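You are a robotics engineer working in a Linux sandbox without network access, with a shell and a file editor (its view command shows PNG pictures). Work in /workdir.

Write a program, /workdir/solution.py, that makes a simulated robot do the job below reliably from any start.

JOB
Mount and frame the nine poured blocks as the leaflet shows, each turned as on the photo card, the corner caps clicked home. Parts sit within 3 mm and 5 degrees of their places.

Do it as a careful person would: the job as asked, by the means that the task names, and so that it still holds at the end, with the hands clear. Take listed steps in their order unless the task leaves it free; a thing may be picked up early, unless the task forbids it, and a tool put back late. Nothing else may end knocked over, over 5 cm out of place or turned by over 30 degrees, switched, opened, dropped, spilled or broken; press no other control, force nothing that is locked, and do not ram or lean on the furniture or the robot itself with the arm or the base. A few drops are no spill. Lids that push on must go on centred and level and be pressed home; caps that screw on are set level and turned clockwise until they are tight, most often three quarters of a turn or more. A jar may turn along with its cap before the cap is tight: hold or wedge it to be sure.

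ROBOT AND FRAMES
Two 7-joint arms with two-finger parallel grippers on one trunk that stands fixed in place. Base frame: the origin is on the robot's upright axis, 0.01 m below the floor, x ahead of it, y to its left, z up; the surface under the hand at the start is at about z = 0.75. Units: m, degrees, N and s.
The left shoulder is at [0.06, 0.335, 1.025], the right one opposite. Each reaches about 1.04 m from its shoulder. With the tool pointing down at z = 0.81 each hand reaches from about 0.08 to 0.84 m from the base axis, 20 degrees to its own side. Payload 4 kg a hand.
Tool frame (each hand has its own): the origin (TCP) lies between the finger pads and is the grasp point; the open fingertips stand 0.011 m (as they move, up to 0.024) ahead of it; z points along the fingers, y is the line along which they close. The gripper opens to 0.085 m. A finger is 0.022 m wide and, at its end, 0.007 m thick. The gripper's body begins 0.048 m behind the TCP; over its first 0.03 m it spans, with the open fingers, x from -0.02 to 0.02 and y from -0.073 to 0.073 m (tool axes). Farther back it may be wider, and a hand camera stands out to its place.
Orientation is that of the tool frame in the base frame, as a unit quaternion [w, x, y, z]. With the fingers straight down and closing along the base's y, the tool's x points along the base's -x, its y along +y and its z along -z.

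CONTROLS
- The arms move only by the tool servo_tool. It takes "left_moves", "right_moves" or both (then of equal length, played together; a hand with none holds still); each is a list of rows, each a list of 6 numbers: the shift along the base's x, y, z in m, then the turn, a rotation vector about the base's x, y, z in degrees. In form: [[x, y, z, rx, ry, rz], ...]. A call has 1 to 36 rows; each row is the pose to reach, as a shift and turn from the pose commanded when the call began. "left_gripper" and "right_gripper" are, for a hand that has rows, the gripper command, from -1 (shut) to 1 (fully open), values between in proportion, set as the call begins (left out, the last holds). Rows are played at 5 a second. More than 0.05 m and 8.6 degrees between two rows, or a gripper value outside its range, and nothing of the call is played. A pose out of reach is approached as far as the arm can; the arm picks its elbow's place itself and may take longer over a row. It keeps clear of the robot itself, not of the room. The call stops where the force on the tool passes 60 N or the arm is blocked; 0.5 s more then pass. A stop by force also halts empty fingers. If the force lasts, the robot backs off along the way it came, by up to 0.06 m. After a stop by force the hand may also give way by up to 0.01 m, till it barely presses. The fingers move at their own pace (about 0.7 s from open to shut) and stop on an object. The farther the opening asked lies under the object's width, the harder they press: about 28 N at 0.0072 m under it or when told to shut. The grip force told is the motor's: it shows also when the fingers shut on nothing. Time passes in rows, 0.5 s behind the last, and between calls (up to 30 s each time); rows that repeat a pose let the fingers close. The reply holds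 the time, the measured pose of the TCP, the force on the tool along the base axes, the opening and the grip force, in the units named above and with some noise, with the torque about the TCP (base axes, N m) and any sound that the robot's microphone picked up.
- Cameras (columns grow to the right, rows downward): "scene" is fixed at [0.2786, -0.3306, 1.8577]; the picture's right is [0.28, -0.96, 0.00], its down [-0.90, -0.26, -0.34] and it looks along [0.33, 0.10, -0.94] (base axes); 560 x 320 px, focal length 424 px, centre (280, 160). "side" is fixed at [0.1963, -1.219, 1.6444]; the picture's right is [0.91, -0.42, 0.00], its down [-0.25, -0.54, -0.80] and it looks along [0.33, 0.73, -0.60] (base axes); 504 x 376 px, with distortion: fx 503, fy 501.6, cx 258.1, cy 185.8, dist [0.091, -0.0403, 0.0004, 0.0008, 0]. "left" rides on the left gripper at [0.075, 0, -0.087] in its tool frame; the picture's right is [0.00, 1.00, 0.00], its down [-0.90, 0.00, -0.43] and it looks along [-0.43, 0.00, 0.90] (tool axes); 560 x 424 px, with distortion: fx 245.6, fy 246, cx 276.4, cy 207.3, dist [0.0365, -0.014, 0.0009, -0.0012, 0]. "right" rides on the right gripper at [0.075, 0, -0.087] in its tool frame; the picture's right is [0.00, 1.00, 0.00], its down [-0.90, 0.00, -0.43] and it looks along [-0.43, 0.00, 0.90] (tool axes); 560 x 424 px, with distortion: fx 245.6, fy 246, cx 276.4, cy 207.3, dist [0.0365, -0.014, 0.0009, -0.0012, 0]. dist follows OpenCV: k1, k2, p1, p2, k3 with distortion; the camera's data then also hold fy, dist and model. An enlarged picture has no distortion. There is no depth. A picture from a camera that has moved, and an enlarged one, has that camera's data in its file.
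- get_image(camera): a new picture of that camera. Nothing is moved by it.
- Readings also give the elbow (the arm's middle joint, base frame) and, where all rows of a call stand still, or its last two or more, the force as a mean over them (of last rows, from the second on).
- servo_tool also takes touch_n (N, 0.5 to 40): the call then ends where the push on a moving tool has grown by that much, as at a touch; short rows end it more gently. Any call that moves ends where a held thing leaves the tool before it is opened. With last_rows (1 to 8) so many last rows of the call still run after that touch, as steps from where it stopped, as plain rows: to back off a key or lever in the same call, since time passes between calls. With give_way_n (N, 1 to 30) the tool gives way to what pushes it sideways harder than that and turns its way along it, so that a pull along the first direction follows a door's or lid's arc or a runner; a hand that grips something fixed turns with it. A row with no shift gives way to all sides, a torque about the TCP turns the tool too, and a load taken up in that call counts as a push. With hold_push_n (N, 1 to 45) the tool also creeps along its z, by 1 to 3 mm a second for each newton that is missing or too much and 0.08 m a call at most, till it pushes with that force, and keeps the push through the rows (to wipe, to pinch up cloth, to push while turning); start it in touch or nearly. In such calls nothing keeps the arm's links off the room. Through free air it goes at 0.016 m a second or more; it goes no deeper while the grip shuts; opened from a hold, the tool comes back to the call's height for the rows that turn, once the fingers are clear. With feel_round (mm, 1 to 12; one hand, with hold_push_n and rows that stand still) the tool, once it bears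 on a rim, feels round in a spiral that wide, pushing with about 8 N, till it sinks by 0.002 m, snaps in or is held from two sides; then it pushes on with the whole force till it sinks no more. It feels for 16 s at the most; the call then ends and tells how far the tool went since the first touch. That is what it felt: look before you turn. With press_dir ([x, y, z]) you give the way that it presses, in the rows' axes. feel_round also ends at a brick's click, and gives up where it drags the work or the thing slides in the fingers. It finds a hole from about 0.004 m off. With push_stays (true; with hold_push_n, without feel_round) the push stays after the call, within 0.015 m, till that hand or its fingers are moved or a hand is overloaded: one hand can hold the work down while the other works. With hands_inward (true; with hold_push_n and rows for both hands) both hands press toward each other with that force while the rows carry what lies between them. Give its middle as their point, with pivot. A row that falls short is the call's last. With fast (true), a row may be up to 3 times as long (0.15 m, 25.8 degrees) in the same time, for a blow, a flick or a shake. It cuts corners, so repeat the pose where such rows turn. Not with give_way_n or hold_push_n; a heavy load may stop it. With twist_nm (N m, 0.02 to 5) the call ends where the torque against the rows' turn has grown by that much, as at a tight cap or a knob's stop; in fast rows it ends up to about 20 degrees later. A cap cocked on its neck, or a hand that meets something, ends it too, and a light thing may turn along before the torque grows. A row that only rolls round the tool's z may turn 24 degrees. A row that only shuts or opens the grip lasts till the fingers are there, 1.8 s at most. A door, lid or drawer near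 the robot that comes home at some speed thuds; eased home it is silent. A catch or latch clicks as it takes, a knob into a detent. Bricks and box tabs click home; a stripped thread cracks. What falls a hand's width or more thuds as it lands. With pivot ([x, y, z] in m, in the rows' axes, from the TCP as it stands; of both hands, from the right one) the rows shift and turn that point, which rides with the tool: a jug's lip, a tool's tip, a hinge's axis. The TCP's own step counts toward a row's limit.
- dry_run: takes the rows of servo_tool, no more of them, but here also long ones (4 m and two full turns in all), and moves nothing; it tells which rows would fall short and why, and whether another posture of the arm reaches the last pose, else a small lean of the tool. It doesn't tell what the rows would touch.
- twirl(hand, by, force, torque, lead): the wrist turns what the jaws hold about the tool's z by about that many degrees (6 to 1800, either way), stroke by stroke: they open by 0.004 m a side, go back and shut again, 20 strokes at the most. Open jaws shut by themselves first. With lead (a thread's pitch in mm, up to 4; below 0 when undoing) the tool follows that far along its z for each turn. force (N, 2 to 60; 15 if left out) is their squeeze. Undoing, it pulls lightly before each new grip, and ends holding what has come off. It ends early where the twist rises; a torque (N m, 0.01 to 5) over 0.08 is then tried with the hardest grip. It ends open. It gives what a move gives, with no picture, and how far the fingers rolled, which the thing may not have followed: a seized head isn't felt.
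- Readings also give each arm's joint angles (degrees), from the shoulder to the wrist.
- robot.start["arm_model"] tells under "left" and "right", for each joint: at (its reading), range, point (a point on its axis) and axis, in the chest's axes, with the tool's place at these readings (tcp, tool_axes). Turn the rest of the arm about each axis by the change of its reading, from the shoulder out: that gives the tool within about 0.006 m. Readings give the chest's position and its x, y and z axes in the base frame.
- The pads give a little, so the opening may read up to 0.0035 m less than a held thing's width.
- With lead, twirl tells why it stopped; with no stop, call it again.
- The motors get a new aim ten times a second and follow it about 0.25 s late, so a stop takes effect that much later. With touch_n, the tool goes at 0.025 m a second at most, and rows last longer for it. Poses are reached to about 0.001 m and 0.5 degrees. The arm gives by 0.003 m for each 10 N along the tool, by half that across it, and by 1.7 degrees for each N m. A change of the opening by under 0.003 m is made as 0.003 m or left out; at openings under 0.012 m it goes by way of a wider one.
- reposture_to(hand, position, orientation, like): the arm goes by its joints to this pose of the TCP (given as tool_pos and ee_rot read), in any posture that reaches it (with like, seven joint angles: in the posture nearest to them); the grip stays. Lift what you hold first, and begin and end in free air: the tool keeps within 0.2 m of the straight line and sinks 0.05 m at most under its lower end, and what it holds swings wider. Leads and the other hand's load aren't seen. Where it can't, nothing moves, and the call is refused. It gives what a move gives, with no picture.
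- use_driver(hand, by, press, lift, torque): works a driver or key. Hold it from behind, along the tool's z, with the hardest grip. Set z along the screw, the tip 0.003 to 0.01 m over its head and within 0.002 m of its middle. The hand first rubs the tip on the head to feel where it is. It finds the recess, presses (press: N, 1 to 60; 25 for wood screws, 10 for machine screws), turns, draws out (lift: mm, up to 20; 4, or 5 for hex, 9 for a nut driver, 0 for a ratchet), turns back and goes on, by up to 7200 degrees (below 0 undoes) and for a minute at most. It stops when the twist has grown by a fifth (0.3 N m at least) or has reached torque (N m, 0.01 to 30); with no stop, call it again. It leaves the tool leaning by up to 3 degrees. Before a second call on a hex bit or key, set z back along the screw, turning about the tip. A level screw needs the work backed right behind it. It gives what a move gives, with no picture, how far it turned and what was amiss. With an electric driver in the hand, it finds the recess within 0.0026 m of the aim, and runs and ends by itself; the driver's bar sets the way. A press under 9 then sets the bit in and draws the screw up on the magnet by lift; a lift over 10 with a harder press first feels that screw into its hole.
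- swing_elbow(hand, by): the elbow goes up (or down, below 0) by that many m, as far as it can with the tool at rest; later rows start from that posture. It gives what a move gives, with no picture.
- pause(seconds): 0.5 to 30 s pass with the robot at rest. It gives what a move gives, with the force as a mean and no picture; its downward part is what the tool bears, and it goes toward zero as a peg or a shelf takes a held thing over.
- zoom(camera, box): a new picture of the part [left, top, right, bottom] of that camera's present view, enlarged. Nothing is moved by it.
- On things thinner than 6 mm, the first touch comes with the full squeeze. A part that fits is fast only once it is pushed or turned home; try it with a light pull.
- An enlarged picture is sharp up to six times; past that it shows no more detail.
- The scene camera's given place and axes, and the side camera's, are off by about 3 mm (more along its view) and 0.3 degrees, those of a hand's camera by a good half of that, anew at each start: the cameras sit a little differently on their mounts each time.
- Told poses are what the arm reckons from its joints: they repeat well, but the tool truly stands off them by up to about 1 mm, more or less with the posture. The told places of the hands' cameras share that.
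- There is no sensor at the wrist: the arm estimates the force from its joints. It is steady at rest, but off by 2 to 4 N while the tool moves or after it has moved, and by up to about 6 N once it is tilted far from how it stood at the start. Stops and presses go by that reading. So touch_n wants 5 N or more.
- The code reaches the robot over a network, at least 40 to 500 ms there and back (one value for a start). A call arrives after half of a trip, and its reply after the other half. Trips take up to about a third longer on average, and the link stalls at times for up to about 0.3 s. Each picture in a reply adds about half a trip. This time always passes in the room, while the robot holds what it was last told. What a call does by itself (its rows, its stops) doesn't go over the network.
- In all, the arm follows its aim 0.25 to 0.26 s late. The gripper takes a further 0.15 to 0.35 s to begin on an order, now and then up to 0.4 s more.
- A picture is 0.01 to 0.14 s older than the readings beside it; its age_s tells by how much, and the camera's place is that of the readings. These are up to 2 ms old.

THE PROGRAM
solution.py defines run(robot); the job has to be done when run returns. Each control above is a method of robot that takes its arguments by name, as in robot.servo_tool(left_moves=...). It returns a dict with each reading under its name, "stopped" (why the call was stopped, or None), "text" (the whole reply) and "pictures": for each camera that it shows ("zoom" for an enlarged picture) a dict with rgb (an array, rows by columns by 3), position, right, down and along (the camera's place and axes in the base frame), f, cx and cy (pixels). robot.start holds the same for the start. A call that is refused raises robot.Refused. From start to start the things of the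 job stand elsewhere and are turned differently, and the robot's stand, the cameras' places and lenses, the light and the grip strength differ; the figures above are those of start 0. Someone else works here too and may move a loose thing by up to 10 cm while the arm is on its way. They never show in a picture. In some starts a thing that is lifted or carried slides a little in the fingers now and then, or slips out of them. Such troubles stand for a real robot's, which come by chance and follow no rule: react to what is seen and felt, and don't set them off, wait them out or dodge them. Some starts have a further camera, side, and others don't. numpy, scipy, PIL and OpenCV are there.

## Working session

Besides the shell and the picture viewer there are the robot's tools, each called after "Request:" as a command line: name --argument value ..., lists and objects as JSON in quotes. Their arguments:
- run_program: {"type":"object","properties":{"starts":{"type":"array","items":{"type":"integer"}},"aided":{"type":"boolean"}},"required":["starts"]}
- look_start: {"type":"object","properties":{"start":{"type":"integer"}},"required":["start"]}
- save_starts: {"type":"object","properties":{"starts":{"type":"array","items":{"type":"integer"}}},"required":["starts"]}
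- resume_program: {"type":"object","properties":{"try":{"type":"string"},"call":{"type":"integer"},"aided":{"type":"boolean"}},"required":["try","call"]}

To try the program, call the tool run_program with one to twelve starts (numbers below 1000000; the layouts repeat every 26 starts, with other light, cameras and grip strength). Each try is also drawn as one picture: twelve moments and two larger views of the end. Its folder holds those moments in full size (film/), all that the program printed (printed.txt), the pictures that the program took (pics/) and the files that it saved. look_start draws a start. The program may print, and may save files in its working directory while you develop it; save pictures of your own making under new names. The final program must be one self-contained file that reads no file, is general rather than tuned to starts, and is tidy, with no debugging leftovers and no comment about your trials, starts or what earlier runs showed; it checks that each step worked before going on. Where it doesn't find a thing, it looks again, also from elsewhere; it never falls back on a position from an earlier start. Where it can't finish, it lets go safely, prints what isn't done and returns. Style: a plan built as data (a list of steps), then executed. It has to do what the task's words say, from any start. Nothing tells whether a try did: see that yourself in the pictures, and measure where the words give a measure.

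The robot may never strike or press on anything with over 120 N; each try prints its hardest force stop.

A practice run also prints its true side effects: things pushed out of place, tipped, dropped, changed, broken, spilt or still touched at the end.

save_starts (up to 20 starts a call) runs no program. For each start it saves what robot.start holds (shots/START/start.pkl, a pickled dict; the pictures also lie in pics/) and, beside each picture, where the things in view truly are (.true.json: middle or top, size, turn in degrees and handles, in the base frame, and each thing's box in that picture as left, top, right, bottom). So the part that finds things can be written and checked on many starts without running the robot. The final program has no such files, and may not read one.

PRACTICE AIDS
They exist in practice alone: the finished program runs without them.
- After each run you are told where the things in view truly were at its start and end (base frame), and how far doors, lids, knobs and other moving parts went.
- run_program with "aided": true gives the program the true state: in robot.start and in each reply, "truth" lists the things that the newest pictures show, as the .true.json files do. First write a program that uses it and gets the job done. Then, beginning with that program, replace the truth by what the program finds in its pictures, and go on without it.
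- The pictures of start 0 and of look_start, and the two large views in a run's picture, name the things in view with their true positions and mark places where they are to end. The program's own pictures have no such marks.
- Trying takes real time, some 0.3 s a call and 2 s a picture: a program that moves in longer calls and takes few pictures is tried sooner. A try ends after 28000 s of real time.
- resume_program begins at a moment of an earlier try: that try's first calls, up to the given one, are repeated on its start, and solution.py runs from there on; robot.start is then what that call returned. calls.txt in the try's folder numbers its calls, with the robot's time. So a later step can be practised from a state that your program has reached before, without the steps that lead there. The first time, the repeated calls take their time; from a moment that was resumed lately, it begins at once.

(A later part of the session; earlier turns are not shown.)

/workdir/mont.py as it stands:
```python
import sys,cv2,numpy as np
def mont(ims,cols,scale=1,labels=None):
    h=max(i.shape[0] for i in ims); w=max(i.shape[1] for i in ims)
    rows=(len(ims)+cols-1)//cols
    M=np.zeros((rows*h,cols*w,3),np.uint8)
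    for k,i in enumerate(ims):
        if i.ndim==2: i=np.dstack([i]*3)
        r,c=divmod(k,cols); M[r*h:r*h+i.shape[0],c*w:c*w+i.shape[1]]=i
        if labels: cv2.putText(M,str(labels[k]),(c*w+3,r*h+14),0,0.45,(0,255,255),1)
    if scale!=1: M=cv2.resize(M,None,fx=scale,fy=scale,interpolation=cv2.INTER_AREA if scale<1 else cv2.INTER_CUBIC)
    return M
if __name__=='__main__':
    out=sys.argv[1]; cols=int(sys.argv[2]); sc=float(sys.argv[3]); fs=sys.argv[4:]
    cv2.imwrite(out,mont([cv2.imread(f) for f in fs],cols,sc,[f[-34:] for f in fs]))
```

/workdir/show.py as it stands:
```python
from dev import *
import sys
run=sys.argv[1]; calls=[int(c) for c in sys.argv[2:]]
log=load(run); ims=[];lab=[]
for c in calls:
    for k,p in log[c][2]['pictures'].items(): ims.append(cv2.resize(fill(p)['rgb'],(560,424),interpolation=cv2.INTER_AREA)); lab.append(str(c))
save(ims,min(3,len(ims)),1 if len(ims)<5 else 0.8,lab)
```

```bash
cd /workdir && cat src/p5_bench.py src/p7_run.py
```

```text
# ---------------------------------------------------------------- what is where

class Bench:
    """Knows the things on the table, looks for them, and moves the hands about above them."""

    def __init__(self, robot):
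        self.rig = Rig(robot)
        self.table = NOMINAL_TABLE
        self.level = dict.fromkeys(HANDS, NOMINAL_TABLE)    # the table's height as each arm reckons it
        self.board = self.photo = self.tiles = None
        self.parts = []
        self.phantoms = []                                  # sightings that a close look didn't bear out
        self.fixtures = Terrain(np.zeros(Terrain.SHAPE, np.float32))
        self.hand = HANDS[0]                                # the hand at work; the other one is parked
        self.held = self.in_hand = None

    # -- state

    def tool(self):
        return self.rig.pose(self.hand)

    def set_board(self, pose):
        self.board = frame(pose[:3, 3], yaw_of(pose))
        for part in self.parts:
            if part.seat is not None:
                part.pose = self.board @ part.seat

    def loose(self, kind=None, tile=None):
        return [part for part in self.parts
                if part.seat is None and part is not self.held and kind in (None, part.kind) and tile in (None, part.tile)]

    def mounted(self, seat):
        return next((part for part in self.parts if part.seat is not None and apart(part.seat, seat) < 0.001), None)

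    def empty_pockets(self):
        return sorted(set(range(9)) - {part.tile for part in self.parts if part.seat is not None})

    def in_place(self, sort, margin=0.0012):
        """The boxes of the mounted blocks, rails or caps."""
        return [box for part in self.parts if part.seat is not None and sort in part.kind for box in part.boxes(margin)]

    def blockers(self, *but):
        if self.held is not None:
            self.held.pose = self.tool() @ self.in_hand
        return [box for part in self.parts if part not in but and part.quality for box in part.boxes(0.0012)]

    def terrain(self, *but):
        boxes = [box for part in self.parts if part not in (*but, self.held) for box in part.boxes()]
        if self.board is not None:
            boxes.append((self.board @ frame(UP * BOARD / 2), BOARD / 2))
            boxes.append((self.board @ frame([BOARD[0] / 2 + 0.01, 0, 0.004]), np.array([0.014, 0.016, 0.004])))
            boxes += [(self.board @ frame(pin + UP * PIN_TOP / 2), np.array([PIN_RADIUS, PIN_RADIUS, PIN_TOP / 2]))
                      for pin in PINS]
        return self.fixtures.with_boxes(boxes, self.table)

    # -- getting about

    def travel(self, goal, opening=None):
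        """Takes the hand to goal; an empty one first puts its arm's posture right if that has drifted."""
        if self.held is None and self.rig.wound_up(self.hand):
            with contextlib.suppress(Trouble):
                self.cross(tool_pose([0.46, 0.38 * SIDE[self.hand], 1.05], 0))
            if self.tool()[2, 3] < 1.0:
                self.rig.lift(self.hand, 0.12, 0.03)
            self.rig.unfold(self.hand)
        self.cross(goal, opening)

    def cross(self, goal, opening=None):
        """Up, across and down to goal, high enough for the hand and its load to clear everything."""
        hand, start = self.hand, self.rig.aim[self.hand]
        points = hand_points(max(self.rig.opening(hand), opening or 0))
        if self.held is not None:
            load = apply(self.in_hand, underside(SIZE[self.held.kind])), self.held.corners(pose=self.in_hand)
            points = np.vstack([points, *load])
        terrain = self.terrain().widened(0.008)
        lowest = self.table + 0.012 + max(pose[2, 3] - apply(pose, points)[:, 2].min() for pose in (start, goal))
        detour = self.round_the_board(start, goal) if self.held is not None and self.held.kind == "cap" else []
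        ways = sorted(itertools.product(np.arange(0, 0.36, 0.006), (0, 0.06, 0.12, 0.2)), key=lambda w: w[0] + 0.7 * w[1])
        for rise, back in ways:
            ends = [at_height(pose, max(pose[2, 3], lowest + rise)) for pose in (start, goal)]
            via = [at_height(pose, lowest + rise) for pose in detour] or [shifted(p, [-back, 0, 0]) for p in ends if back]
            corners = [ends[0], *via, ends[1]]
            way = [within_reach(hand, pose) for pose in ends[:1] + between(hand, corners, 0.012, 2.5)]
            if terrain.clearance(np.array(way), points, self.table).min() > 0.009:
                break
        else:
            raise Trouble("there is no free way for the hand")
        stopped = way[0][2, 3] - start[2, 3] > 0.002 and self.rig.move(hand, way[0], step=0.015)
        stopped = stopped or self.rig.glide(hand, *way[::3 if self.held is None else 2], way[-1], way[-1], goal,
                                            opening=opening, step=0.04 if self.held is None else 0.025)
        self.check_grip()
        if stopped:
            raise Trouble(f"the arm was stopped on its way: {stopped}")

    def round_the_board(self, start, goal):
        """Poses that lead past the board's front, so that a cap is never over the gaps between the blocks."""
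        def cost(via):
            stations = [pose[:3, 3] for pose in (start, *via, goal)]
            return sum(np.linalg.norm(b - a) * (1 + 10 * self.over_board(np.linspace(a, b, 40), 0.01).mean())
                       for a, b in zip(stations, stations[1:]))

        corners = sorted(apply(self.board, CORNERS[::2] * (BOARD / 2 + 0.04)), key=lambda corner: corner[0])[:2]
        yaw, lean = tool_numbers(self.hand, goal)[3:5]
        choices = [[tool_pose([x, y, goal[2, 3]], yaw, lean + change) for change in sorted(range(-30, 31, 5), key=abs)]
                   for x, y, _ in corners]
        corners = [next((pose for pose in poses if reachable(self.hand, pose, 0.01)), poses[0]) for poses in choices]
        return min((via for count in range(3) for via in itertools.permutations(corners, count)), key=cost)

    def check_grip(self):
        if self.held is not None and self.rig.opening(self.hand) < self.held.width - 0.006:
            self.held.pose = self.tool() @ self.in_hand
            self.held.quality, self.held = 0.0, None
            self.rig.rest(self.hand, 2, self.rig.opening(self.hand) + 0.004)
            raise Trouble("it slipped out of the fingers")

    def park(self):
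        self.travel(tool_pose([0.33, 0.56 * SIDE[self.hand], 1.06], 20 * SIDE[self.hand]))

    def use(self, hand):
        if hand != self.hand:
            self.park()
            self.hand = hand

    def nearer_hand(self, point):
        """The hand at work, unless the other one is much better placed for point."""
        return min(HANDS, key=lambda hand: max(np.linalg.norm((point - SHOULDER[hand])[:2]), 0.78) - 0.02 * (hand == self.hand))

    def look_at(self, point, distance, turn=0.0, lean=25.0, opening=0.0):
        """Takes the camera to where it sees point, staying clear of whatever stands on the table."""
        pose = camera_pose(self.hand, point, bearing(self.hand, point) + turn, lean, distance)
        terrain = self.terrain().widened(0.02)
        for _ in range(20):
            if terrain.clearance(pose, hand_points(FULL_OPENING), self.table) > 0.03:
                break
            pose = within_reach(self.hand, shifted(pose, [-0.02, 0, 0.005]))
        self.travel(pose, opening if self.held is None else None)

    # -- the board and the card

    def fit_board(self, views, pose, slack, reaches, by_rails=True):
        """Mounted rails hide the board's edges, but stand for them only within the play of their holes."""
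        def shape_of(rail):
            return Shape(lambda eye: placed(rail.seat, part_outline(rail.kind, apply(inverse(rail.seat), eye))),
                         any_change, self.blockers(rail))

        shapes = [Shape(lambda eye: board_outline(eye, self.empty_pockets()), dark_to_light, self.blockers())]
        shapes += [shape_of(part) for part in self.parts if by_rails and part.seat is not None and "rail" in part.kind]
        return fit_shapes(views, pose, shapes, slack, reaches)

    def find_board(self):
        """Finds the board from high up, then from straight above, and tells its hanger's side."""
        places = [np.array([x, y, self.table]) for x, y in ((0.62, -0.08), (0.62, 0.15), (0.5, -0.3), (0.45, 0.0))]
        for place in ([] if self.board is None else [self.board[:3, 3]]) + places:
            self.look_at(place, 0.43, -bearing(self.hand, place) / 2)
            score, rough = spot_board(self.rig.view(self.hand), self.table, self.empty_pockets())
            if score < 0.3:
                continue
            self.look_at(rough[:3, 3], 0.38, -bearing(self.hand, rough[:3, 3]) - 80 * SIDE[self.hand], 20)
            view, options = self.rig.view(self.hand), []
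            rough = spot_board(view, self.table, self.empty_pockets())[1]
            for turn in QUARTERS:
                self.set_board(rough @ frame(yaw=turn))
                fit = self.fit_board([view], self.board, [0.01, 0.01, 0.015, 0.2, 0.2, 3], (0.008, 0.006, 0.004, 0.002))
                hanger = hanger_evidence(view, fit.pose) or 0.0
                if fit.good(0.6, 60) and hanger > 0.1:
                    options.append((fit.share + hanger, turn, fit.pose))
            if options:
                return self.set_board(max(options)[2])
        raise Trouble("the backing board isn't to be seen")

    def board_has_moved(self):
        before = self.board
        self.find_board()
        moved = np.linalg.norm(apply(before, PINS) - apply(at_height(self.board, before[2, 3]), PINS), axis=1).max() > 0.004
        if not moved:
            self.set_board(before)
        return moved

    def find_card(self):
        """Reads the photo card's tiles, each from a picture that doesn't overexpose it."""
        readings = []
        places = [("right", -0.3), ("right", -0.45), ("right", -0.1), ("left", 0.15), ("left", 0.4)]
        for (hand, y), (x, z, lean) in itertools.product(places, [(0.6, 1.12, 48), (0.64, 1.16, 54)]):
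            self.use(hand)
            self.travel(within_reach(hand, tool_pose([x, self.board[1, 3] + y, z], 0, lean)), FULL_OPENING)
            view = self.rig.view(hand)
            photo = locate_photo(view)
            if photo is None:
                continue
            for view in (self.rig.view(hand, apply(photo, CORNERS * [0.14, 0.14, 0])), view):
                tiles = read_photo(view, photo)
                if tiles is not None:
                    readings.append(tiles)
                    self.photo, self.tiles = photo, [min(versions, key=overexposure) for versions in zip(*readings)]
            if readings and not any(map(overexposure, self.tiles)):
                break
        if not readings:
            raise Trouble("the photo card isn't to be seen")

    def calibrate_hand(self, hand):
        """Feels the board's height and learns from several views of it how the hand's camera sits."""
        self.use(hand)
        spots = apply(self.board, [[x, y, BOARD[2]] for x in (-0.106, 0.106) for y in (-0.04, 0.04)])
        poses = np.array([finger_pose(spot, yaw_of(self.board) + turn, lean, 0.0)
                          for spot in spots for turn in (90, -90) for lean in LEANS])
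        pose = poses[strain(hand, poses).argmin()]
        self.travel(shifted(pose, UP * 0.03), 0.0)
        self.rig.lower(hand, 0.018, 8, 0.005)
        if not self.rig.lower(hand, 0.026, 6):
            raise Trouble("the board can't be felt")
        self.rig.rest(hand)
        tips = apply(self.tool(), [[x, 0, fingertip(0.0)] for x in (-0.011, 0.011)])
        board = at_height(self.board, tips[:, 2].min() - BOARD[2])
        if abs(board[2, 3] - self.board[2, 3]) > 0.01:
            raise Trouble("the board isn't as high as it looks")
        views, fits = [], []
        for turn, lean, distance in ((-75, 20, 0.22), (0, 0, 0.19), (0, 22, 0.32), (75, 15, 0.21), (90, 38, 0.23)):
            self.look_at(board[:3, 3], distance, turn, lean)
            view = self.rig.view(hand)
            fit = self.fit_board([view], board, [0.01] * 3 + [2] * 3, (0.007, 0.004, 0.002, 0.001))
            if fit.good(0.7, 100):
                views.append(view)
                fits.append(fit)
        if len(views) < 4:
            raise Trouble("the board isn't where it was")
        self.rig.correction[hand], board = calibrate(views, fits, board)
        for view in views:
            view.correct(self.rig.correction[hand])
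            if apart(self.fit_board([view], board, LYING, (0.007, 0.002)).pose, board) > 0.0012:
                raise Trouble("the views of the board don't agree")
        self.table = self.level[hand] = board[2, 3]
        self.set_board(board)

    # -- the loose parts

    def recognise(self, views, kinds, near=None, rise=None):
        """The loose parts of these kinds that the views agree on: flat on the table, or else askew about rise above it."""
        area = {} if near is None else {"centre": near, "radius": 0.26 if rise is None or "block" not in kinds else 0.12}
        floor, slack, found = self.level[self.hand] + (rise or 0), LYING if rise is None else TUMBLED, []
        tiles = {number: self.tiles[number] for number in self.empty_pockets() if "block" in kinds}
        for view in views if tiles else ():
            for tile, pose in spot_blocks(Overhead([view], floor + SIZE["block"][2], **area), tiles):
                pose, likeness = match_block(view, pose, tiles[tile], slack)
                fit = fit_part(views, "block", pose, slack, (0.003, 0.002, 0.001)) if likeness > 0.6 else Fit(pose)
                if likeness * fit.share > 0.42:
                    found.append(Part("block", fit.pose, tile, likeness * fit.share))
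        overhead, rails = Overhead(views, floor + 0.0065, **area), [kind for kind in kinds if "rail" in kind]
        blocks = self.in_place("block")
        for _, pose in spot_rails(overhead)[:12] if rails else ():
            quality, kind, turned, pose = identify_rail(views, rails, at_height(pose, floor), slack, blocks)
            if quality > (0.6 if rise is None else 0.4):
                found.append(Part(kind, pose, None, quality, turned=turned))
        for score, pose in spot_caps(overhead, rise is None)[:12 * len(views)] if "cap" in kinds else ():
            fit = fit_part(views, "cap", frame([*pose[:2, 3], floor], yaw_of(self.board)), LYING, (0.004, 0.002), blocks)
            foreign = (self.fixtures.under(ring(fit.pose[:3, 3], 0.02)[:, :3]) > 0).mean()
            if score > 0.3 and fit.good(0.6, 10 + 10 * len(views)) and foreign < 0.4:
                quality = min(2 * score, 0.8) * fit.share * (1 - foreign / 2)
                found.append(Part("cap", at_height(fit.pose, floor), None, quality))
        for part in found:
            part.flat = rise is None
            part.quality *= 0.6 + 0.4 * unit(views[0].eye - part.pose[:3, 3])[2]
        return [part for part in found if self.plausible(part, views[0].eye)]

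    def recognise_by_shape(self, views, tile, near):
        """Sightings of blocks round near; one that stands on its edge or lies on its face is taken for this tile's."""
        def evidence(block):
            pose = block.pose @ attitude("block", block.turned)
            return max(paint_evidence(views, pose @ frame(yaw=yaw), self.tiles[block.tile])
                       for yaw in (QUARTERS if block.turned else [0]))

        found = []
        for turned, ways in ((1, [(tile, 1, 0), (tile, 1, 180)]),
                             (2, [(tile, 2, 0), *itertools.product(self.empty_pockets(), [0], QUARTERS)])):
            for pose in spot_rectangles(views, near, abs(attitude("block", turned)[:3, :3] @ SIZE["block"]))[:16]:
                fit = fit_part(views, "block", pose, TUMBLED, (0.004, 0.002, 0.001), self.blockers(), turned)
                quality = fit.share / 2 - apart(fit.pose, frame(near))
                blocks = [Part("block", fit.pose @ frame(yaw=yaw), which, quality, False, over) for which, over, yaw in ways]
                if fit.good(0.66, 200) and self.plausible(blocks[0], views[0].eye):
                    found.append(max(blocks, key=evidence))
        return found

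    def plausible(self, part, eye):
        """Whether a sighting is neither a mounted part, nor a picture on the card, nor known to be false."""
        covers = self.in_place(part.kind.split()[-1], 0.003) + [(self.photo, np.array([0.17, 0.14, 0.002]))]
        doubts = sum((kind, flat) == (part.kind, part.flat) and apart(pose, part.pose) < 0.015
                     for kind, flat, pose in self.phantoms)
        base = part.corners(-0.002) if part.kind == "block" else apply(part.pose, underside(SIZE[part.kind], -0.002))
        in_board = (self.over_board(base) & (base[:, 2] < self.table + 0.009)).any()
        return not (doubts > 1 or in_board or hidden(eye, part.corners().mean(0, keepdims=True), covers)[0])

    def over_board(self, points, margin=0.0):
        return (abs(apply(inverse(self.board), points)[..., :2]) < BOARD[:2] / 2 + margin).all(-1)

    def take_stock(self, sightings):
        """Updates the list of loose parts; fresh sightings go before what was known."""
        def support(part):
            agreeing = sum(other.kind == part.kind and apart(other.pose, part.pose) < 0.007 for other in sightings)
            return part.quality * min(agreeing, 3) ** 0.5

        known = self.loose()
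        kept = [part for part in self.parts if part not in known]
        fresh = []
        for part in sorted(sightings, key=support, reverse=True) + sorted(known, key=lambda part: -part.quality):
            alike = [other for other in kept + fresh if (other.kind, other.tile) == (part.kind, part.tile)]
            if len(alike) < COUNT[part.kind] and not any(other.covers(part.pose[:3, 3], 0.005) for other in fresh):
                fresh.append(part)
        self.parts = kept + fresh

    def survey(self, shift=0.0):
        """Looks over the whole table with both hands."""
        views, sightings = [], []
        for hand in sorted(HANDS, key=lambda hand: hand != self.hand):
            self.use(hand)
            for x, y, lean in ((0.62, 0.43, 32), (0.62, 0.13, 32), (0.45, 0.13, 22), (0.45, 0.43, 22)):
                self.travel(within_reach(hand, tool_pose([x - shift, (y - shift) * SIDE[hand], 1.03], 0, lean)), 0.0)
                views.append(self.rig.view(hand))
                sightings += self.recognise(views[-1:], SIZE)
        self.take_stock(sightings)
        outlines = [part.corners(0.012) for part in self.parts if part.kind != "cap"]
        outlines.append(apply(self.board, CORNERS * (BOARD / 2 + 0.02)))
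        back = frame(self.photo[:3, 3], wrap(yaw_of(self.board), 90)) @ frame([-0.2, 0, 0])
        self.fixtures = Terrain.from_views(views, self.table, outlines, back)

    def close_views(self, part, pose):
        """An enlarged picture of a part; of a rail, one of either end of what is in view of it."""
        length, _, height = SIZE[part.kind]
        spine = grid(np.linspace(0.012 - length / 2, length / 2 - 0.012, 40), [0.0], height)[:, 0]
        spine = spine[self.rig.outlook(self.hand).shows(apply(pose, spine))]
        if "rail" not in part.kind or len(spine) < 2:
            return [self.rig.view(self.hand, part.corners(0.01, pose))]
        return [self.rig.view(self.hand, apply(pose, end + CORNERS * [0.016, 0.014, 0.002])) for end in spine[[0, -1]]]

    def measure(self, part, pose, tight, wide, views=None):
        """A close fit of a part: within the tight slack of its expected pose, unless a wide one fits much better."""
        def fit(start, slack, reaches):
            return fit_part(views, part.kind, start, slack, reaches, blockers, part.turned)

        views = views or self.close_views(part, pose)
        blockers = self.blockers(part) + [(self.board @ frame(UP * BOARD / 2), BOARD / 2 - 0.001)]
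        close = max((fit(pose, tight, reaches) for reaches in ((0.0012, 0.0008), (0.003, 0.0015, 0.0008))),
                    key=lambda option: option.share)
        if close.share > 0.9:
            return close
        spread = np.r_[wide[:3], np.radians(wide[3:])]
        starts = [pose @ from_twist(sign * row) for row in np.diag(spread)[np.array(wide) > [0.002] * 3 + [2] * 3]
                  for sign in (-1, 1)] + [pose, shifted(pose, -2 * UP * wide[2])]
        tile = self.tiles[part.tile] if part.kind == "block" and not part.turned else None
        if tile is not None:
            starts.append(match_block(views[0], pose, tile, wide)[0])
        best = max((fit(start, wide, (0.003, 0.002, 0.0012, 0.0008)) for start in starts),
                   key=lambda option: option.share * min(option.count, 15 + close.count))
        print("      measure", [(round(f.share, 2), f.count, (to_twist(inverse(pose) @ f.pose) * 1000).round(1).tolist()) for f in (close, best)])  #D
        if best.share <= close.share + 0.08:
            return close
        if tile is not None:
            return max(best, close, key=lambda option: option.share + 2 * match_block(views[0], option.pose, tile)[1])
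        return best

    def missing(self, kind, tile):
        """How many parts of a kind are neither mounted nor known to lie somewhere."""
        return COUNT[kind] - sum(bool(part.quality) for part in self.parts if (part.kind, part.tile) == (kind, tile))

    def seek(self, lost):
        """Looks round the place where a part was last, from several sides unless it lies flat."""
        def best(parts):
            new = [part for part in parts if part.tile == lost.tile
                   and all(apart(part.pose, other.pose) > 0.01 for other in self.loose() if other.quality)]
            return sorted(new, key=lambda part: part.quality)[-1:]

        lost.quality = 0.0
        point, missing, views = at_height(lost.pose, self.table)[:3, 3], self.missing(lost.kind, lost.tile), []
        self.use(self.nearer_hand(point))
        for spot in apply(frame(point, bearing(self.hand, point)), [[0, 0, 0], [0, 0.11, 0], [-0.08, 0, 0], [0, -0.11, 0]]):
            self.look_at(spot, 0.27)
            views.append(self.rig.view(self.hand))
            self.take_stock(self.recognise(views[-1:], SIZE, point))
            if self.missing(lost.kind, lost.tile) < missing:
                return
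        rises = [0, BOARD[2], 2 * BOARD[2]] if lost.kind == "cap" else np.arange(0, 0.04, 0.008)
        sightings = best([part for rise in rises for part in self.recognise(views, [lost.kind], point, rise)])
        if lost.kind == "block" and not sightings:
            sightings = best([part for rise in rises for part in self.recognise_by_shape(views, lost.tile, point + UP * rise)])
        print("   askew", [(round(p.quality, 2), p.turned, (p.pose[:3, 3] - UP * self.table).round(3).tolist(), round(tilt_of(p.pose))) for p in sorted(sightings, key=lambda p: -p.quality)[:3]])  #D
        self.parts = [part for part in self.parts if part is not lost] + sightings

    def find(self, kind, tile):
        """The loose parts of a kind, after looking for whatever has gone astray."""
        for lost in self.loose():
            if lost in self.parts and not lost.quality:
                self.seek(lost)
        for shift in (0.05, -0.05):
            if not self.loose(kind, tile):
                self.survey(shift)
            if not self.loose(kind, tile):
                self.seek(Part(kind, shifted(self.board, [0, shift, 0]), tile))
        if not self.loose(kind, tile):
            self.phantoms = []
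            raise Trouble("it isn't to be seen")
        return self.loose(kind, tile)


# ---------------------------------------------------------------- the plan

@dataclass
class Step:
    name: str
    action: str
    hand: str = None
    kind: str = None
    tile: int = None
    seat: np.ndarray = None     # in the board's frame
    tries: int = 4


def make_plan():
    """The leaflet's steps: the blocks row by row, the long rails, the short rails, the caps."""
    def mount(name, kind, position, yaw=0, tile=None):
        return Step(name, "fit_cap" if kind == "cap" else "mount", kind=kind, tile=tile, seat=frame(position, yaw), tries=16)

    rows, columns = ("top", "middle", "bottom"), ("left", "middle", "right")
    plan = [Step("unfold the arms", "get_ready"), Step("find the board, the card and the parts", "look_round")]
    plan += [Step(f"calibrate the {hand} camera", "tune_camera", hand) for hand in HANDS[::-1]]
    plan += [Step("measure where the parts lie", "measure_parts"), Step("bring the board within reach", "draw_board_in")]
    plan += [mount(f"{rows[tile // 3]} {columns[tile % 3]} block", "block", pocket, tile=tile)
             for tile, pocket in enumerate(POCKETS)]
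    plan += [mount(f"{columns[1 - side]} rail", "long rail", [0, side * PIN_Y, BOARD[2]]) for side in (1, -1)]
    plan += [mount(f"{rows[1 - end]} rail", "short rail", [end * PIN_X, 0, BOARD[2]], 90) for end in (1, -1)]
    plan += [mount(f"{rows[2 * (k // 2)]} {columns[2 * (k % 2)]} cap", "cap", pin + UP * (BOARD[2] + SIZE["long rail"][2]))
             for k, pin in enumerate(PINS)]
    return plan


def carry_out(job, step, refused):
    """Tries a step till it works; tells whether it did."""
    for _ in range(step.tries):
        try:
            job.let_go()
            print(step.name, job.rig.reply["time_s"])  #D
            getattr(job, step.action)(step)
            return True
        except (Trouble, refused) as trouble:
            print(f"{step.name}: {trouble}")
    return False


def run(robot):
    job, plan = Job(robot), make_plan()
    while plan and carry_out(job, plan[0], robot.Refused):
        plan.pop(0)
    for action in (job.let_go, job.park):
        try:
            action()
        except (Trouble, robot.Refused) as trouble:
            print(f"while clearing the hands: {trouble}")
    print("Not done: " + "; ".join(step.name for step in plan) if plan else "The picture is mounted and framed.")
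```

```bash
cd /workdir && cat src/p2_parts.py; python3 show.py runs/027_start208 500 513 516 519
```

```text
# ---------------------------------------------------------------- loose parts

class Overhead:
    """Views laid flat on a level plane and blended, with their colours told relative to the table's."""

    CELL = 0.002

    def __init__(self, views, z, centre=None, radius=0.44):
        centre = views[0].eye if centre is None else centre
        steps = np.arange(-radius, radius, self.CELL)
        self.points = grid(centre[0] + steps, centre[1] + steps, z)
        colours, seen = (np.array(layers) for layers in zip(*(view.sample(self.points) for view in views)))
        weights = np.float32(seen / np.maximum(seen.sum(0), 1))[..., None]
        self.colours, self.seen = (weights * colours).sum(0), seen.any(0)
        relative = tones(colours) - np.array([table_tone(view) for view in views])[:, None, None]
        self.light, self.red, self.gold = np.moveaxis((weights * relative).sum(0), -1, 0)

    def bare(self):
        return looks_bare(self.light, self.red, self.gold) & self.seen

    def brown(self):
        tinted = (3 * self.red - 2 * self.gold > 0.08) & (self.red > -0.02) & self.seen
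        return tinted * np.clip((-self.light - 0.1) / 0.3, 0, 1)

    def mean_over(self, values, inner, outer):
        """The mean of values over a ring round each cell."""
        count = int(outer / self.CELL) + 1
        distance = np.hypot(*np.mgrid[-count:count + 1, -count:count + 1]) * self.CELL
        return smear(values, (distance >= inner) & (distance <= outer))

    def peaks(self, score, least, spacing):
        top = (score > least) & (score == ndimage.maximum_filter(score, int(2 * spacing / self.CELL) | 1))
        return sorted(zip(*np.nonzero(top)), key=lambda cell: -score[cell])


def smear(values, kernel):
    return cv2.filter2D(np.float32(values), -1, np.float32(kernel / kernel.sum()), borderType=cv2.BORDER_CONSTANT)


def tones(colours):
    """Lightness, redness and goldness on a logarithmic scale."""
    logs = np.log(colours + 8.0)
    return np.stack([logs[..., 1], logs[..., 0] - logs[..., 1], goldness(colours)], axis=-1)


def table_tone(view):
    """The commonest light, warm colour of a view."""
    values = tones(cv2.blur(view.rgb, (5, 5))[::5, ::5][view.free[::5, ::5] > 0].astype(np.float32))
    values = values[values[:, 0] > np.percentile(values[:, 0], 92) - 0.55]
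    trials = values[::len(values) // 150 + 1]
    alike = (abs(values - trials[:, None]) < [0.3, 0.05, 0.08]).all(2)
    return np.median(values[alike[np.argmax(alike.sum(1) * np.clip(trials[:, 2], 0.02, 0.2))]], axis=0)


def looks_bare(light, red, gold):
    return ((light > -0.5) & (light < 0.5) & (abs(red) < 0.1 + 0.14 * np.minimum(light, 0))
            & (gold > -0.14 + 0.2 * np.maximum(light, 0)) & (gold < 0.2))


def contrasts(patches):
    """Colour patches (..., pixels, 3) as unit vectors that don't depend on light and glare."""
    centred = patches - patches.mean(-2, keepdims=True)
    return unit(centred.reshape(*patches.shape[:-2], -1)).astype(np.float32)


def tile_colours(tile, points, blur):
    """What the top of a block shows at points of its own frame."""
    pixel = SIZE["block"][0] / len(tile)
    where = (points[..., 1::-1] / pixel + len(tile) / 2 - 0.5).astype(np.float32)
    return cv2.remap(cv2.GaussianBlur(tile, (0, 0), blur / pixel), where, None, cv2.INTER_LINEAR,
                     borderMode=cv2.BORDER_REPLICATE)


def spot_blocks(overhead, tiles):
    """(tile number, pose) for the places that are most like each of the tiles in pattern and tint."""
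    rows, columns = np.mgrid[-10:11, -10:11]
    disc = np.hypot(rows, columns) <= 10.5
    offsets = np.c_[rows[disc], columns[disc], np.zeros(disc.sum())] * overhead.CELL
    x, y = rows[disc], columns[disc]
    shading = np.linalg.qr(np.float32([x ** 0, x, y, x * x, x * y, y * y]).T)[0]

    def pattern(patches):
        return contrasts(patches - shading @ (shading.T @ patches))

    yaws = np.arange(0, 360, 6)
    turned = np.array([apply(frame(yaw=-yaw), offsets) for yaw in yaws])
    bank = np.vstack([pattern(tile_colours(tile, turned, 0.0014)) for tile in tiles.values()])
    colours = cv2.GaussianBlur(overhead.colours, (0, 0), 0.5)
    cells = np.argwhere((overhead.mean_over(overhead.bare(), 0, 0.02) < 0.85)
                        & (overhead.mean_over(overhead.seen, 0, 0.021) > 0.98))
    score, choice = np.zeros((2, *overhead.seen.shape, len(tiles)))
    for first in range(0, len(cells), 2000):
        i, j = cells[first:first + 2000].T
        patches = colours[np.clip(i[:, None] + rows[disc], 0, len(colours) - 1),
                          np.clip(j[:, None] + columns[disc], 0, len(colours) - 1)]
        likeness = (pattern(patches) @ bank.T).reshape(len(i), len(tiles), -1)
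        score[i, j], choice[i, j] = likeness.max(2), yaws[likeness.argmax(2)]
    tints, found = unit(smear(colours, disc)), []
    for index, (number, tile) in enumerate(tiles.items()):
        rating = score[..., index] - np.linalg.norm(tints - unit(tile.mean((0, 1))), axis=-1)
        found += [(number, frame(overhead.points[cell] - UP * SIZE["block"][2], choice[cell][index]))
                  for cell in overhead.peaks(rating, 0.4, 0.008)[:3]]
    return found


def match_block(view, pose, tile, slack=FIXED):
    """Moves a block's pose till its top lies on its tile's pattern; gives the pose and the likeness."""
    steps = np.linspace(-0.0205, 0.0205, 42)
    points = grid(steps, steps, SIZE["block"][2])
    start, rounds, slack = pose, 6 * (slack is not FIXED), np.r_[slack[:3], np.radians(slack[3:])]
    wanted, likeness = tile_colours(tile, points, 0.0004), 0.0
    for blur in (2.5, 1.0):
        seen = view.sample(apply(pose, points))[1].astype(np.float32)
        if seen.mean() < 0.5:
            return start, 0.0

        def pattern(colours):
            def smooth(width):
                return (cv2.GaussianBlur(colours * seen[..., None], (0, 0), width)
                        / (cv2.GaussianBlur(seen, (0, 0), width)[..., None] + 1e-6))
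            detail = smooth(blur) - smooth(7.0)
            strength = np.sqrt(cv2.GaussianBlur((detail ** 2).sum(2), (0, 0), 5.0))[..., None]
            return contrasts((detail / (strength + 0.3 * np.median(strength) + 0.1))[seen > 0])

        def shown(trial):
            return pattern(view.sample(apply(trial, points))[0])

        target = pattern(wanted)
        nudges = np.diag([2e-4] * 3 + [1e-2] * 3)
        for _ in range(rounds):
            now = shown(pose)
            jacobian = np.stack([(shown(pose @ from_twist(n)) - now) / n.sum() for n in nudges], axis=1) / 0.03
            pull = jacobian.T @ (now - target) / 0.03 + to_twist(inverse(start) @ pose) / slack ** 2
            pose = pose @ from_twist(-np.linalg.solve(jacobian.T @ jacobian + np.diag(slack ** -2.0), pull))
        likeness = float(shown(pose) @ target)
    return pose, likeness


def spot_rectangles(views, centre, size):
    """Poses of upright boxes of this size, standing round centre, whose top edges all the views show."""
    layers = [Overhead([view], centre[2] + size[2], centre, 0.14) for view in views]
    seen = np.array([layer.seen for layer in layers])
    slopes = np.stack(np.gradient(np.log([layer.colours + 8 for layer in layers]), axis=(1, 2)), axis=-1)
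    local, yaws, scores = grid(*[np.arange(-18, 19) * Overhead.CELL] * 2), np.arange(0, 180, 10), []
    for yaw in yaws:
        sharp = np.clip(np.linalg.norm(slopes @ frame(yaw=yaw)[:2, :2], axis=-2) / 0.07, 0, 1)
        sharp = (sharp * seen[..., None]).sum(0) / np.maximum(seen.sum(0), 2)[..., None]
        beyond = abs(apply(frame(yaw=-yaw), local)[..., :2]) - size[:2] / 2
        scores.append(sum(smear(sharp[..., k], (abs(beyond[..., k]) < 0.0011) & (beyond[..., 1 - k] < 0))
                          - smear(sharp[..., k], (abs(beyond[..., k] - 0.006) < 0.002) & (beyond[..., 1 - k] < 0)) / 2
                          for k in (0, 1)))
    return [frame(layers[0].points[cell] - UP * size, yaws[np.argmax(scores, axis=0)[cell]])
            for cell in layers[0].peaks(np.max(scores, axis=0), 0.5, 0.004)]


def shows_other_tile(view, pose, tiles, number):
    """Whether a block's top plainly shows another tile than this one, or this one turned another way."""
    likeness = [[match_block(view, pose @ frame(yaw=yaw), tile)[1] for yaw in QUARTERS] for tile in tiles]
    return np.max(likeness) > max(likeness[number][0] + 0.2, 0.5)


def paint_evidence(views, pose, tile):
    """How far the views that face a block's top speak for (or, below zero, against) its showing the tile."""
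    return sum(max(unit(view.eye - pose[:3, 3]) @ pose[:3, 2], 0) * (match_block(view, pose, tile)[1] - 0.35) for view in views)


def spot_rails(overhead):
    """(score, pose) for each long, narrow brown bar."""
    brown = overhead.brown()
    local = grid(*[np.arange(-72, 73) * overhead.CELL] * 2)
    yaws = np.arange(-90, 90, 2.5)
    score, choice = np.full(brown.shape, -1.0), np.zeros(brown.shape)
    for yaw in yaws:
        x, y, _ = np.moveaxis(abs(apply(frame(yaw=-yaw), local)), -1, 0)
        bar = np.clip((0.14 - x) / 0.035, 0, 1) * np.clip((0.011 - y) / 0.005, 0, 1)
        value = smear(brown, bar) - smear(brown, (x < 0.12) & (abs(y - 0.018) < 0.003))
        choice[value > score] = yaw
        score = np.maximum(score, value)
    return [(score[cell], frame(overhead.points[cell] - UP * SIZE["long rail"][2] / 2, choice[cell]))
            for cell in overhead.peaks(score, 0.52, 0.014)]


def spot_caps(overhead, on_table):
    """(score, pose) for each small brass spot, with on_table only for those that the bare table surrounds."""
    gold = np.clip(overhead.gold, 0, 0.5) * overhead.seen * (overhead.red < 0.7 * overhead.gold)
    score = overhead.mean_over(gold, 0, 0.008) - (1.5 if on_table else 0.8) * overhead.mean_over(gold, 0.013, 0.018)
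    if on_table:
        score *= overhead.mean_over(overhead.bare() & (overhead.light > -0.3), 0.013, 0.02) > 0.55
    return [(score[cell], frame(overhead.points[cell] - UP * SIZE["cap"][2] / 2))
            for cell in overhead.peaks(score, 0.22, 0.012)]


def solids(kind):
    """A part as boxes (pose in its frame, half sizes)."""
    half = SIZE[kind] / 2
    if "rail" not in kind:
        return [(frame(UP * half), half)]
    tongue = half[2] * (0.5 if kind == "long rail" else 1.5)
    return [(frame(UP * half), half - [LAP, 0, 0])] + [
        (frame([end * (half[0] - LAP / 2), 0, tongue]), np.array([LAP, LAP, half[2]]) / 2) for end in (1, -1)]


def attitude(kind, turned):
    """A part's own frame when it lies overturned by so many quarter turns: a rail rolls, the others tip toward +x."""
    rotation = Rotation.from_euler("x" if "rail" in kind else "y", 90 * turned, degrees=True).as_matrix()
    return frame(UP * abs(rotation @ SIZE[kind]) / 2, rotation=rotation) @ frame(-UP * SIZE[kind] / 2)


def cap_outline(eye):
    """A cap's silhouette; seen aslant its underside mirrors the table, and is left out."""
    radius, height = SIZE["cap"][0] / 2, SIZE["cap"][2]
    rings = [(radius, 0.0)] + [(radius * k, height - (height - CAP_RIM) * k * k) for k in (1, 0.7, 0.35)]
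    surface = np.vstack([ring(UP * z, r, 48)[:, :3] for r, z in rings])
    sight = unit(UP * height / 2 - eye)
    flat = (surface - eye) @ np.linalg.svd(sight[None])[2][1:].T / ((surface - eye) @ sight)[:, None]
    hull = surface[cv2.convexHull(np.float32(flat * 1e4), returnPoints=False).ravel()]
    sides = np.roll(hull, -1, axis=0) - hull
    ways = np.r_[0, np.cumsum(np.linalg.norm(np.cross(sides, sight), axis=1))]
    place = np.interp(np.linspace(0, ways[-1], 56, endpoint=False), ways, np.arange(len(ways)))
    side = place.astype(int)
    points = hull[side] + (place - side)[:, None] * sides[side]
    rows = np.hstack([points, unit(sides[side]), unit(points - UP * height / 2)])
    return rows[points[:, 2] > 1e-4] if -0.7 < unit(eye)[2] < 0 else rows


def part_outline(kind, eye, turned=0):
    """A part's silhouette as seen from eye (in its own frame), with the holes of a rail."""
    if turned:
        pose = attitude(kind, turned)
        return placed(pose, part_outline(kind, apply(inverse(pose), eye)))
    if kind == "cap":
        return cap_outline(eye)
    rows = []
    for pose, half in solids(kind):
        normals = [sign * axis for axis in np.eye(3) for sign in (1, -1)]
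        facing = [(eye - pose[:3, 3] - half * normal) @ normal > 0 for normal in normals]
        for (a, front), (b, back) in itertools.permutations(zip(normals, facing), 2):
            if front and not back and a @ b == 0:
                middle, along = pose[:3, 3] + half * (a + b), half * np.cross(a, b)
                grazing = unit(np.cross(along, eye - middle))
                middle += ROUNDING[kind] * (grazing * np.sign(grazing @ (a + b)) - a - b)
                spacing = 0.003 if np.linalg.norm(along) > 0.05 else 0.0015
                rows.append(edge(middle - along, middle + along, a + b, spacing, 0.002))
    rows = np.vstack(rows)
    beside = rows[:, :3] + 0.0008 * rows[:, 6:]
    rows = [rows[~hidden(eye, 2 * beside - eye, solids(kind))]]
    if "rail" in kind:
        length, _, height = SIZE[kind]
        middle = height * (0.25 if kind == "long rail" else 0.75)
        face = np.sign(eye[2] - middle)
        holes = np.vstack([ring([end * (length - LAP) / 2, 0, middle + face * height / 4], HOLE_RADIUS, 16) for end in (1, -1)])
        steep = face * unit(eye - holes[:, :3])[:, 2] > 0.3
        rows.append(holes[steep & ~hidden(eye, holes[:, :3] + 0.0003 * face * UP, solids(kind))])
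    return np.vstack(rows)


def brass_to_plain(colours):
    return 0.3 * any_change(colours) - 0.25 * slope(goldness(colours))


def fit_part(views, kind, pose, slack, reaches, blockers=(), turned=0):
    shape = Shape(lambda eye: part_outline(kind, eye, turned), brass_to_plain if kind == "cap" else any_change, blockers)
    return fit_shapes(views, pose, [shape], slack, reaches)


def shows_hole(view, pose):
    """Whether the top of a cap is an even face round a hole rather than its shining dome."""
    tops = np.array([ring(UP * SIZE["cap"], radius, 48)[:, :3] for radius in np.linspace(0.001, 0.0064, 10)])
    logs = np.log(view.sample(apply(pose, tops))[0] + 8)
    face = np.median(logs[-4:], axis=(0, 1))
    hole, unevenness = (np.percentile(np.linalg.norm(rings - face, axis=-1), level) for rings, level in ((logs[:3], 50), (logs[-4:], 80)))
    print("      hole", round(hole, 3), round(unevenness, 3))  #D
    return hole > 3 * unevenness


def rail_quality(views, kind, turned, fit, blockers):
    """How well a rail agrees with the views, all over and at its worse end."""
    def end_outline(eye, sign):
        rows = part_outline(kind, eye, turned)
        return rows[(sign * rows[:, 0] > SIZE[kind][0] / 2 - LAP + 0.002) & (abs(rows[:, 3]) < 0.99 + turned)]
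    ends = [fit_shapes(views, fit.pose, [Shape(lambda eye: end_outline(eye, sign), any_change, blockers)], FIXED, (0.002,))
            for sign in (1, -1)]
    return fit.share * min(end.share for end in ends) * (0.9 if turned else 1.0) * (tilt_of(fit.pose) < 48)


def identify_rail(views, kinds, pose, slack, blockers):
    """(quality, kind, quarter turns, pose) of the rail that lies at about this pose."""
    best = (0.0, None, 0, pose)
    for roll, (turned, yaw) in itertools.product((0,) if slack is LYING else (0, 1 / 3, -1 / 3), ATTITUDES["long rail"]):
        for kind in kinds if best[0] < 0.85 else ():
            start = pose @ frame(yaw=yaw) @ attitude(kind, roll)
            fit = fit_part(views, kind, start, slack, (0.007, 0.004, 0.002), blockers, turned)
            quality = rail_quality(views, kind, turned, fit, blockers)
            best = max(best, (quality, kind, turned, fit.pose), key=lambda option: option[0])
    return best
```

View /tmp/m.png

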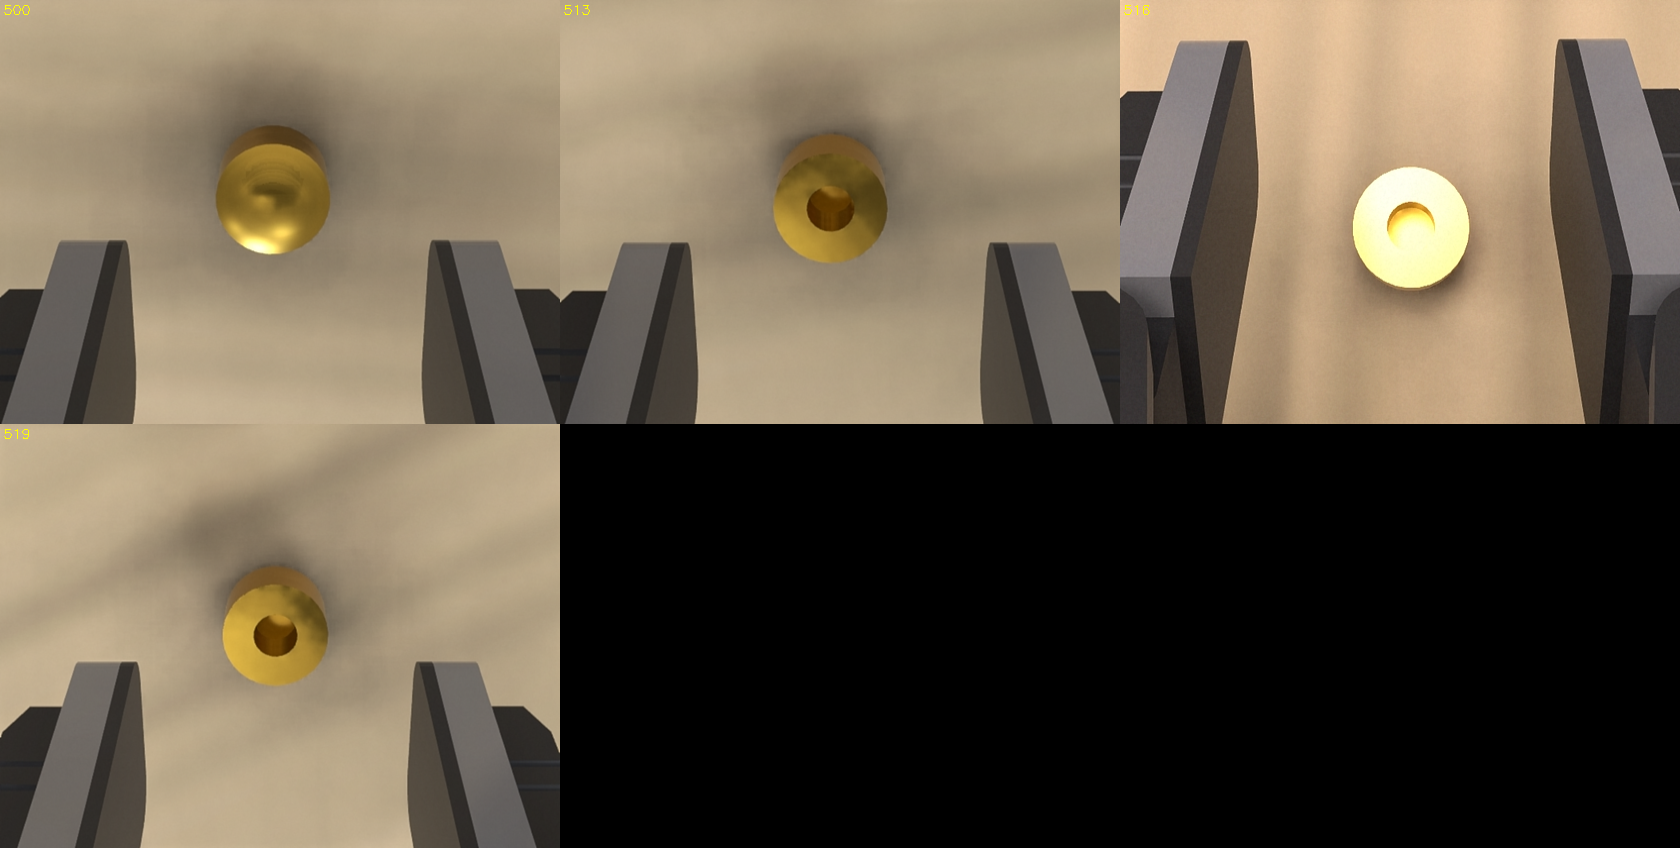

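```bash
cd /workdir && cat dev.py | head -80; cat replay.py; cat rec.py; grep -c " hole " runs/*/log.txt | grep -v ":0" | wc -l; du -sh runs; df -h . | tail -1
```

```text
import pickle,glob,json,cv2,numpy as np,os,sys,re
from mont import mont
np.set_printoptions(precision=3,suppress=True,linewidth=200)
def source(): return ''.join(open(f).read() for f in sorted(glob.glob('/workdir/src/p*.py')))
open(f'/tmp/lib{os.getpid()}','w').write(source()); os.replace(f'/tmp/lib{os.getpid()}','/tmp/lib.py'); sys.path.insert(0,'/tmp'); sys.dont_write_bytecode=True
import lib
from lib import *
def load(run):
    log=pickle.load(open(run+'/rec.pkl','rb'))
    files=sorted((f for f in glob.glob(run+'/pics/*.png') if not os.path.basename(f).startswith('000_')),key=lambda f:int(os.path.basename(f).split('_')[0]))
    k=0
    for n,a,o in log:
        if isinstance(o,str): continue
        for c,p in o['pictures'].items():
            if n=='start': p['file']=f'{run}/pics/000_{c}.png'
            else: p['file']=files[k] if k<len(files) else None; k+=1
    return log
def fill(p):
    p=dict(p); p['rgb']=cv2.imread(p['file'])[...,::-1].copy(); return p
def views(run,lo=0,hi=10**9):
    out=[];st=None
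    for i,(n,a,o) in enumerate(load(run)):
        if isinstance(o,str): continue
        if 'left_tool_pos' in o: st=o
        if lo<=i<=hi and n in('zoom','get_image') and a['camera'] in HANDS:
            h=a['camera']; w,x,y,z=st[h+'_ee_rot']
            v=View(fill(list(o['pictures'].values())[0]),frame(st[h+'_tool_pos'],rotation=Rotation.from_quat([x,y,z,w]).as_matrix()),st[h+'_width'],np.eye(4))
            v.hand=h; v.truth=o.get('truth'); v.call=i; out.append(v)
    return out
def save(ims,cols,sc=1,labels=None): cv2.imwrite('/tmp/m.png',mont([np.clip(i,0,255).astype(np.uint8)[...,::-1] if i.ndim==3 else np.clip(i,0,255).astype(np.uint8) for i in ims],cols,sc,labels))
NAMES=['purple','pink','red','blue','white','orange','teal','green','yellow']
def true_parts(truth):
    out=[]
    for t in truth or []:
        n=t['name']; k='block' if 'block' in n else n.split()[0]+' rail' if 'rail' in n else 'cap' if 'cap' in n else None
        if k: out.append(Part(k,frame(np.array(t['centre'])-UP*SIZE[k][2]/2,t['yaw']+(90 if k=='block' else 0)),NAMES.index(n.split()[0]) if k=='block' else None,t['tilt']))
    return out
def draw(v,pose,rows,col=(0,255,0),sc=1,im=None):
    im=cv2.resize(v.rgb,None,fx=sc,fy=sc,interpolation=cv2.INTER_CUBIC) if im is None else im
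    P=apply(pose,rows[:,:3])
    for p in (v.project(P[v.shows(P)])+.5)*sc-.5: cv2.circle(im,tuple(int(round(x*16)) for x in p),16,col,-1,cv2.LINE_AA,4)
    return im
def overlay(v,pose,outline,contrast=any_change,blockers=(),sc=2,reach=.001):
    im=cv2.resize(v.rgb,None,fx=sc,fy=sc,interpolation=cv2.INTER_CUBIC)
    r=seek_edges(v,pose,Shape(outline,contrast,blockers),reach)
    if r is None: return im
    _,pts,pix,nor,w,s=r; P=v.project(apply(pose,pts)); e=((P-pix)*nor).sum(1)
    for p,ee,ww,ss in zip((P+.5)*sc-.5,e,w,s):
        col=(0,0,255) if ww<=.15 else (0,255,0) if abs(ee)<2.5*max(.45,.00012*ss) else (255,0,0)
        cv2.circle(im,tuple(int(round(x*16)) for x in p),20,col,-1,cv2.LINE_AA,4)
    return im
def survey_sets():
    for f in sorted(glob.glob('/tmp/sv_*.pkl')):
        run,j,V=pickle.load(open(f,'rb'))
        for v in V: v.colours=v.rgb.astype(np.float32)
        j.phantoms=[]
        yield run,j,V
from dev import *
import types,builtins
class Done(BaseException): pass
class Fake:
    class Refused(Exception): pass
    def __init__(s,run,upto):
        s.log=load(run); s.k=0; s.upto=upto; s.start=s.full(s.log[0][2])
    def full(s,o): o=dict(o); o['pictures']={k:fill(p) for k,p in o['pictures'].items()}; return o
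    def __getattr__(s,n):
        def f(**k):
            if s.k>=s.upto or s.k+1>=len(s.log): raise Done
            s.k+=1; m,a,o=s.log[s.k]; assert m==n,(s.k,m,n)
            if isinstance(o,str): raise s.Refused(o)
            return s.full(o)
        return f
def replay(run,upto=10**9):
    """state of the run's job just before call upto+1, as an object of the present lib"""
    cache=f'/tmp/rp_{os.path.basename(run)}_{upto}.pkl'
    if not os.path.exists(cache):
        m=types.ModuleType('old'); sys.modules['old']=m; exec(compile(open(run+'/solution.py').read(),'old','exec'),m.__dict__)
        m.print=lambda *a:None
        jobs=[]; init=m.Job.__init__
        def keep(self,r): jobs.append(self); init(self,r)
        m.Job.__init__=keep
        try: m._run(Fake(run,upto))
        except (Done,KeyboardInterrupt): pass
        j=jobs[0]; j.rig.robot=None
        for o in [j,j.rig,j.fixtures]+j.parts+([j.held] if j.held else []): o.__class__=getattr(lib,type(o).__name__)
        pickle.dump(j,open(cache,'wb'))
    j=pickle.load(open(cache,'rb')); j.rig.robot=Fake(run,10**9); j.rig.robot.k=upto
    np.set_printoptions(precision=4,suppress=True,linewidth=200,legacy='1.25')
    return j
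def plot(j,but=None):
    h=j.terrain(but).heights
    im=cv2.applyColorMap(np.uint8(np.clip(np.sqrt(h/0.3),0,1)*255),cv2.COLORMAP_TURBO)[::-1,::-1,::-1]
    return cv2.resize(im,None,fx=.5,fy=.5,interpolation=cv2.INTER_AREA)


import pickle as _pk, builtins as _bi, traceback as _tb
np.set_printoptions(legacy='1.25',suppress=True,linewidth=200)
_lines=[]; _R=[None]
def print(*a): _lines.append(f'{len(_R[0].log)-1:4d} '+' '.join(str(x) for x in a))
class _Rec:
    def __init__(s, r): s._r=r; s.start=r.start; s.Refused=r.Refused; s.log=[('start',{},s._strip(r.start))]
    def _strip(s, o):
        o=dict(o); o['pictures']={k:{a:(b if a!='rgb' else None) for a,b in v.items()} for k,v in o.get('pictures',{}).items()}; return o
    def __getattr__(s, n):
        def f(**k):
            if len(s.log)>_LIMIT: raise KeyboardInterrupt
            try: o=getattr(s._r,n)(**k)
            except s.Refused as e:
                s.log.append((n,k,str(e))); print('REFUSED',n,e); raise
            s.log.append((n,k,s._strip(o)))
            if n not in('zoom','get_image'):
                x={a:b for a,b in o.items() if not a.startswith(('left_','right_','chest','text','time','truth','pictures','stopped','right joints','left joints'))}
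                if o['stopped'] and 'as much as was asked' not in o['stopped']: x['stopped']=o['stopped']
                if x: print('   !!',x)
            return o
        return f
_LIMIT=1200
_run=run
_ready=Job.get_ready
def _seed(self,step):
    T=self.rig.robot.start.get('truth') or []
    B=[t for t in T if 'board' in t['name']]
    if B and self.rig.robot.start['time_s']>1:
        b=frame(B[0]['centre'],B[0]['yaw']+90)@frame([-0.0115,0,-0.018])
        for st in make_plan():
            for t in T:
                if st.kind and st.kind.split()[-1] in t['name'] and np.linalg.norm(apply(b@st.seat,UP*SIZE[st.kind]/2)-t['centre'])<.005:
                    self.parts.append(Part(st.kind,b@st.seat,st.tile,1.0,seat=st.seat))
        for h in HANDS:
            if self.rig.pose(h)[2,3]<1: self.rig.lift(h,.15,.03)
    _ready(self,step)
Job.get_ready=_seed
def run(robot):
    r=_R[0]=_Rec(robot)
    try: _run(r)
    except KeyboardInterrupt: print('GAVE UP: here')
    except BaseException: print('CRASH: '+_tb.format_exc()[-700:])
    finally:
        _pk.dump(r.log,open('rec.pkl','wb')); open('log.txt','w').write('\n'.join(_lines)+'\n')
        _bi.print('\n'.join(l for l in _lines if l[5]!=' ' and (':' in l or 'framed' in l))[-900:])
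_find=Job.find; _miss=[0]
def _find2(self,kind,tile):
    try: return _find(self,kind,tile)
    except Trouble as e:
        _miss[0]+='to be seen' in str(e)
        if _miss[0]>=1: raise KeyboardInterrupt
        raise
Job.find=_find2
40
4.1G	runs
/dev/vda        252G  7.8G   74G  10% /
```

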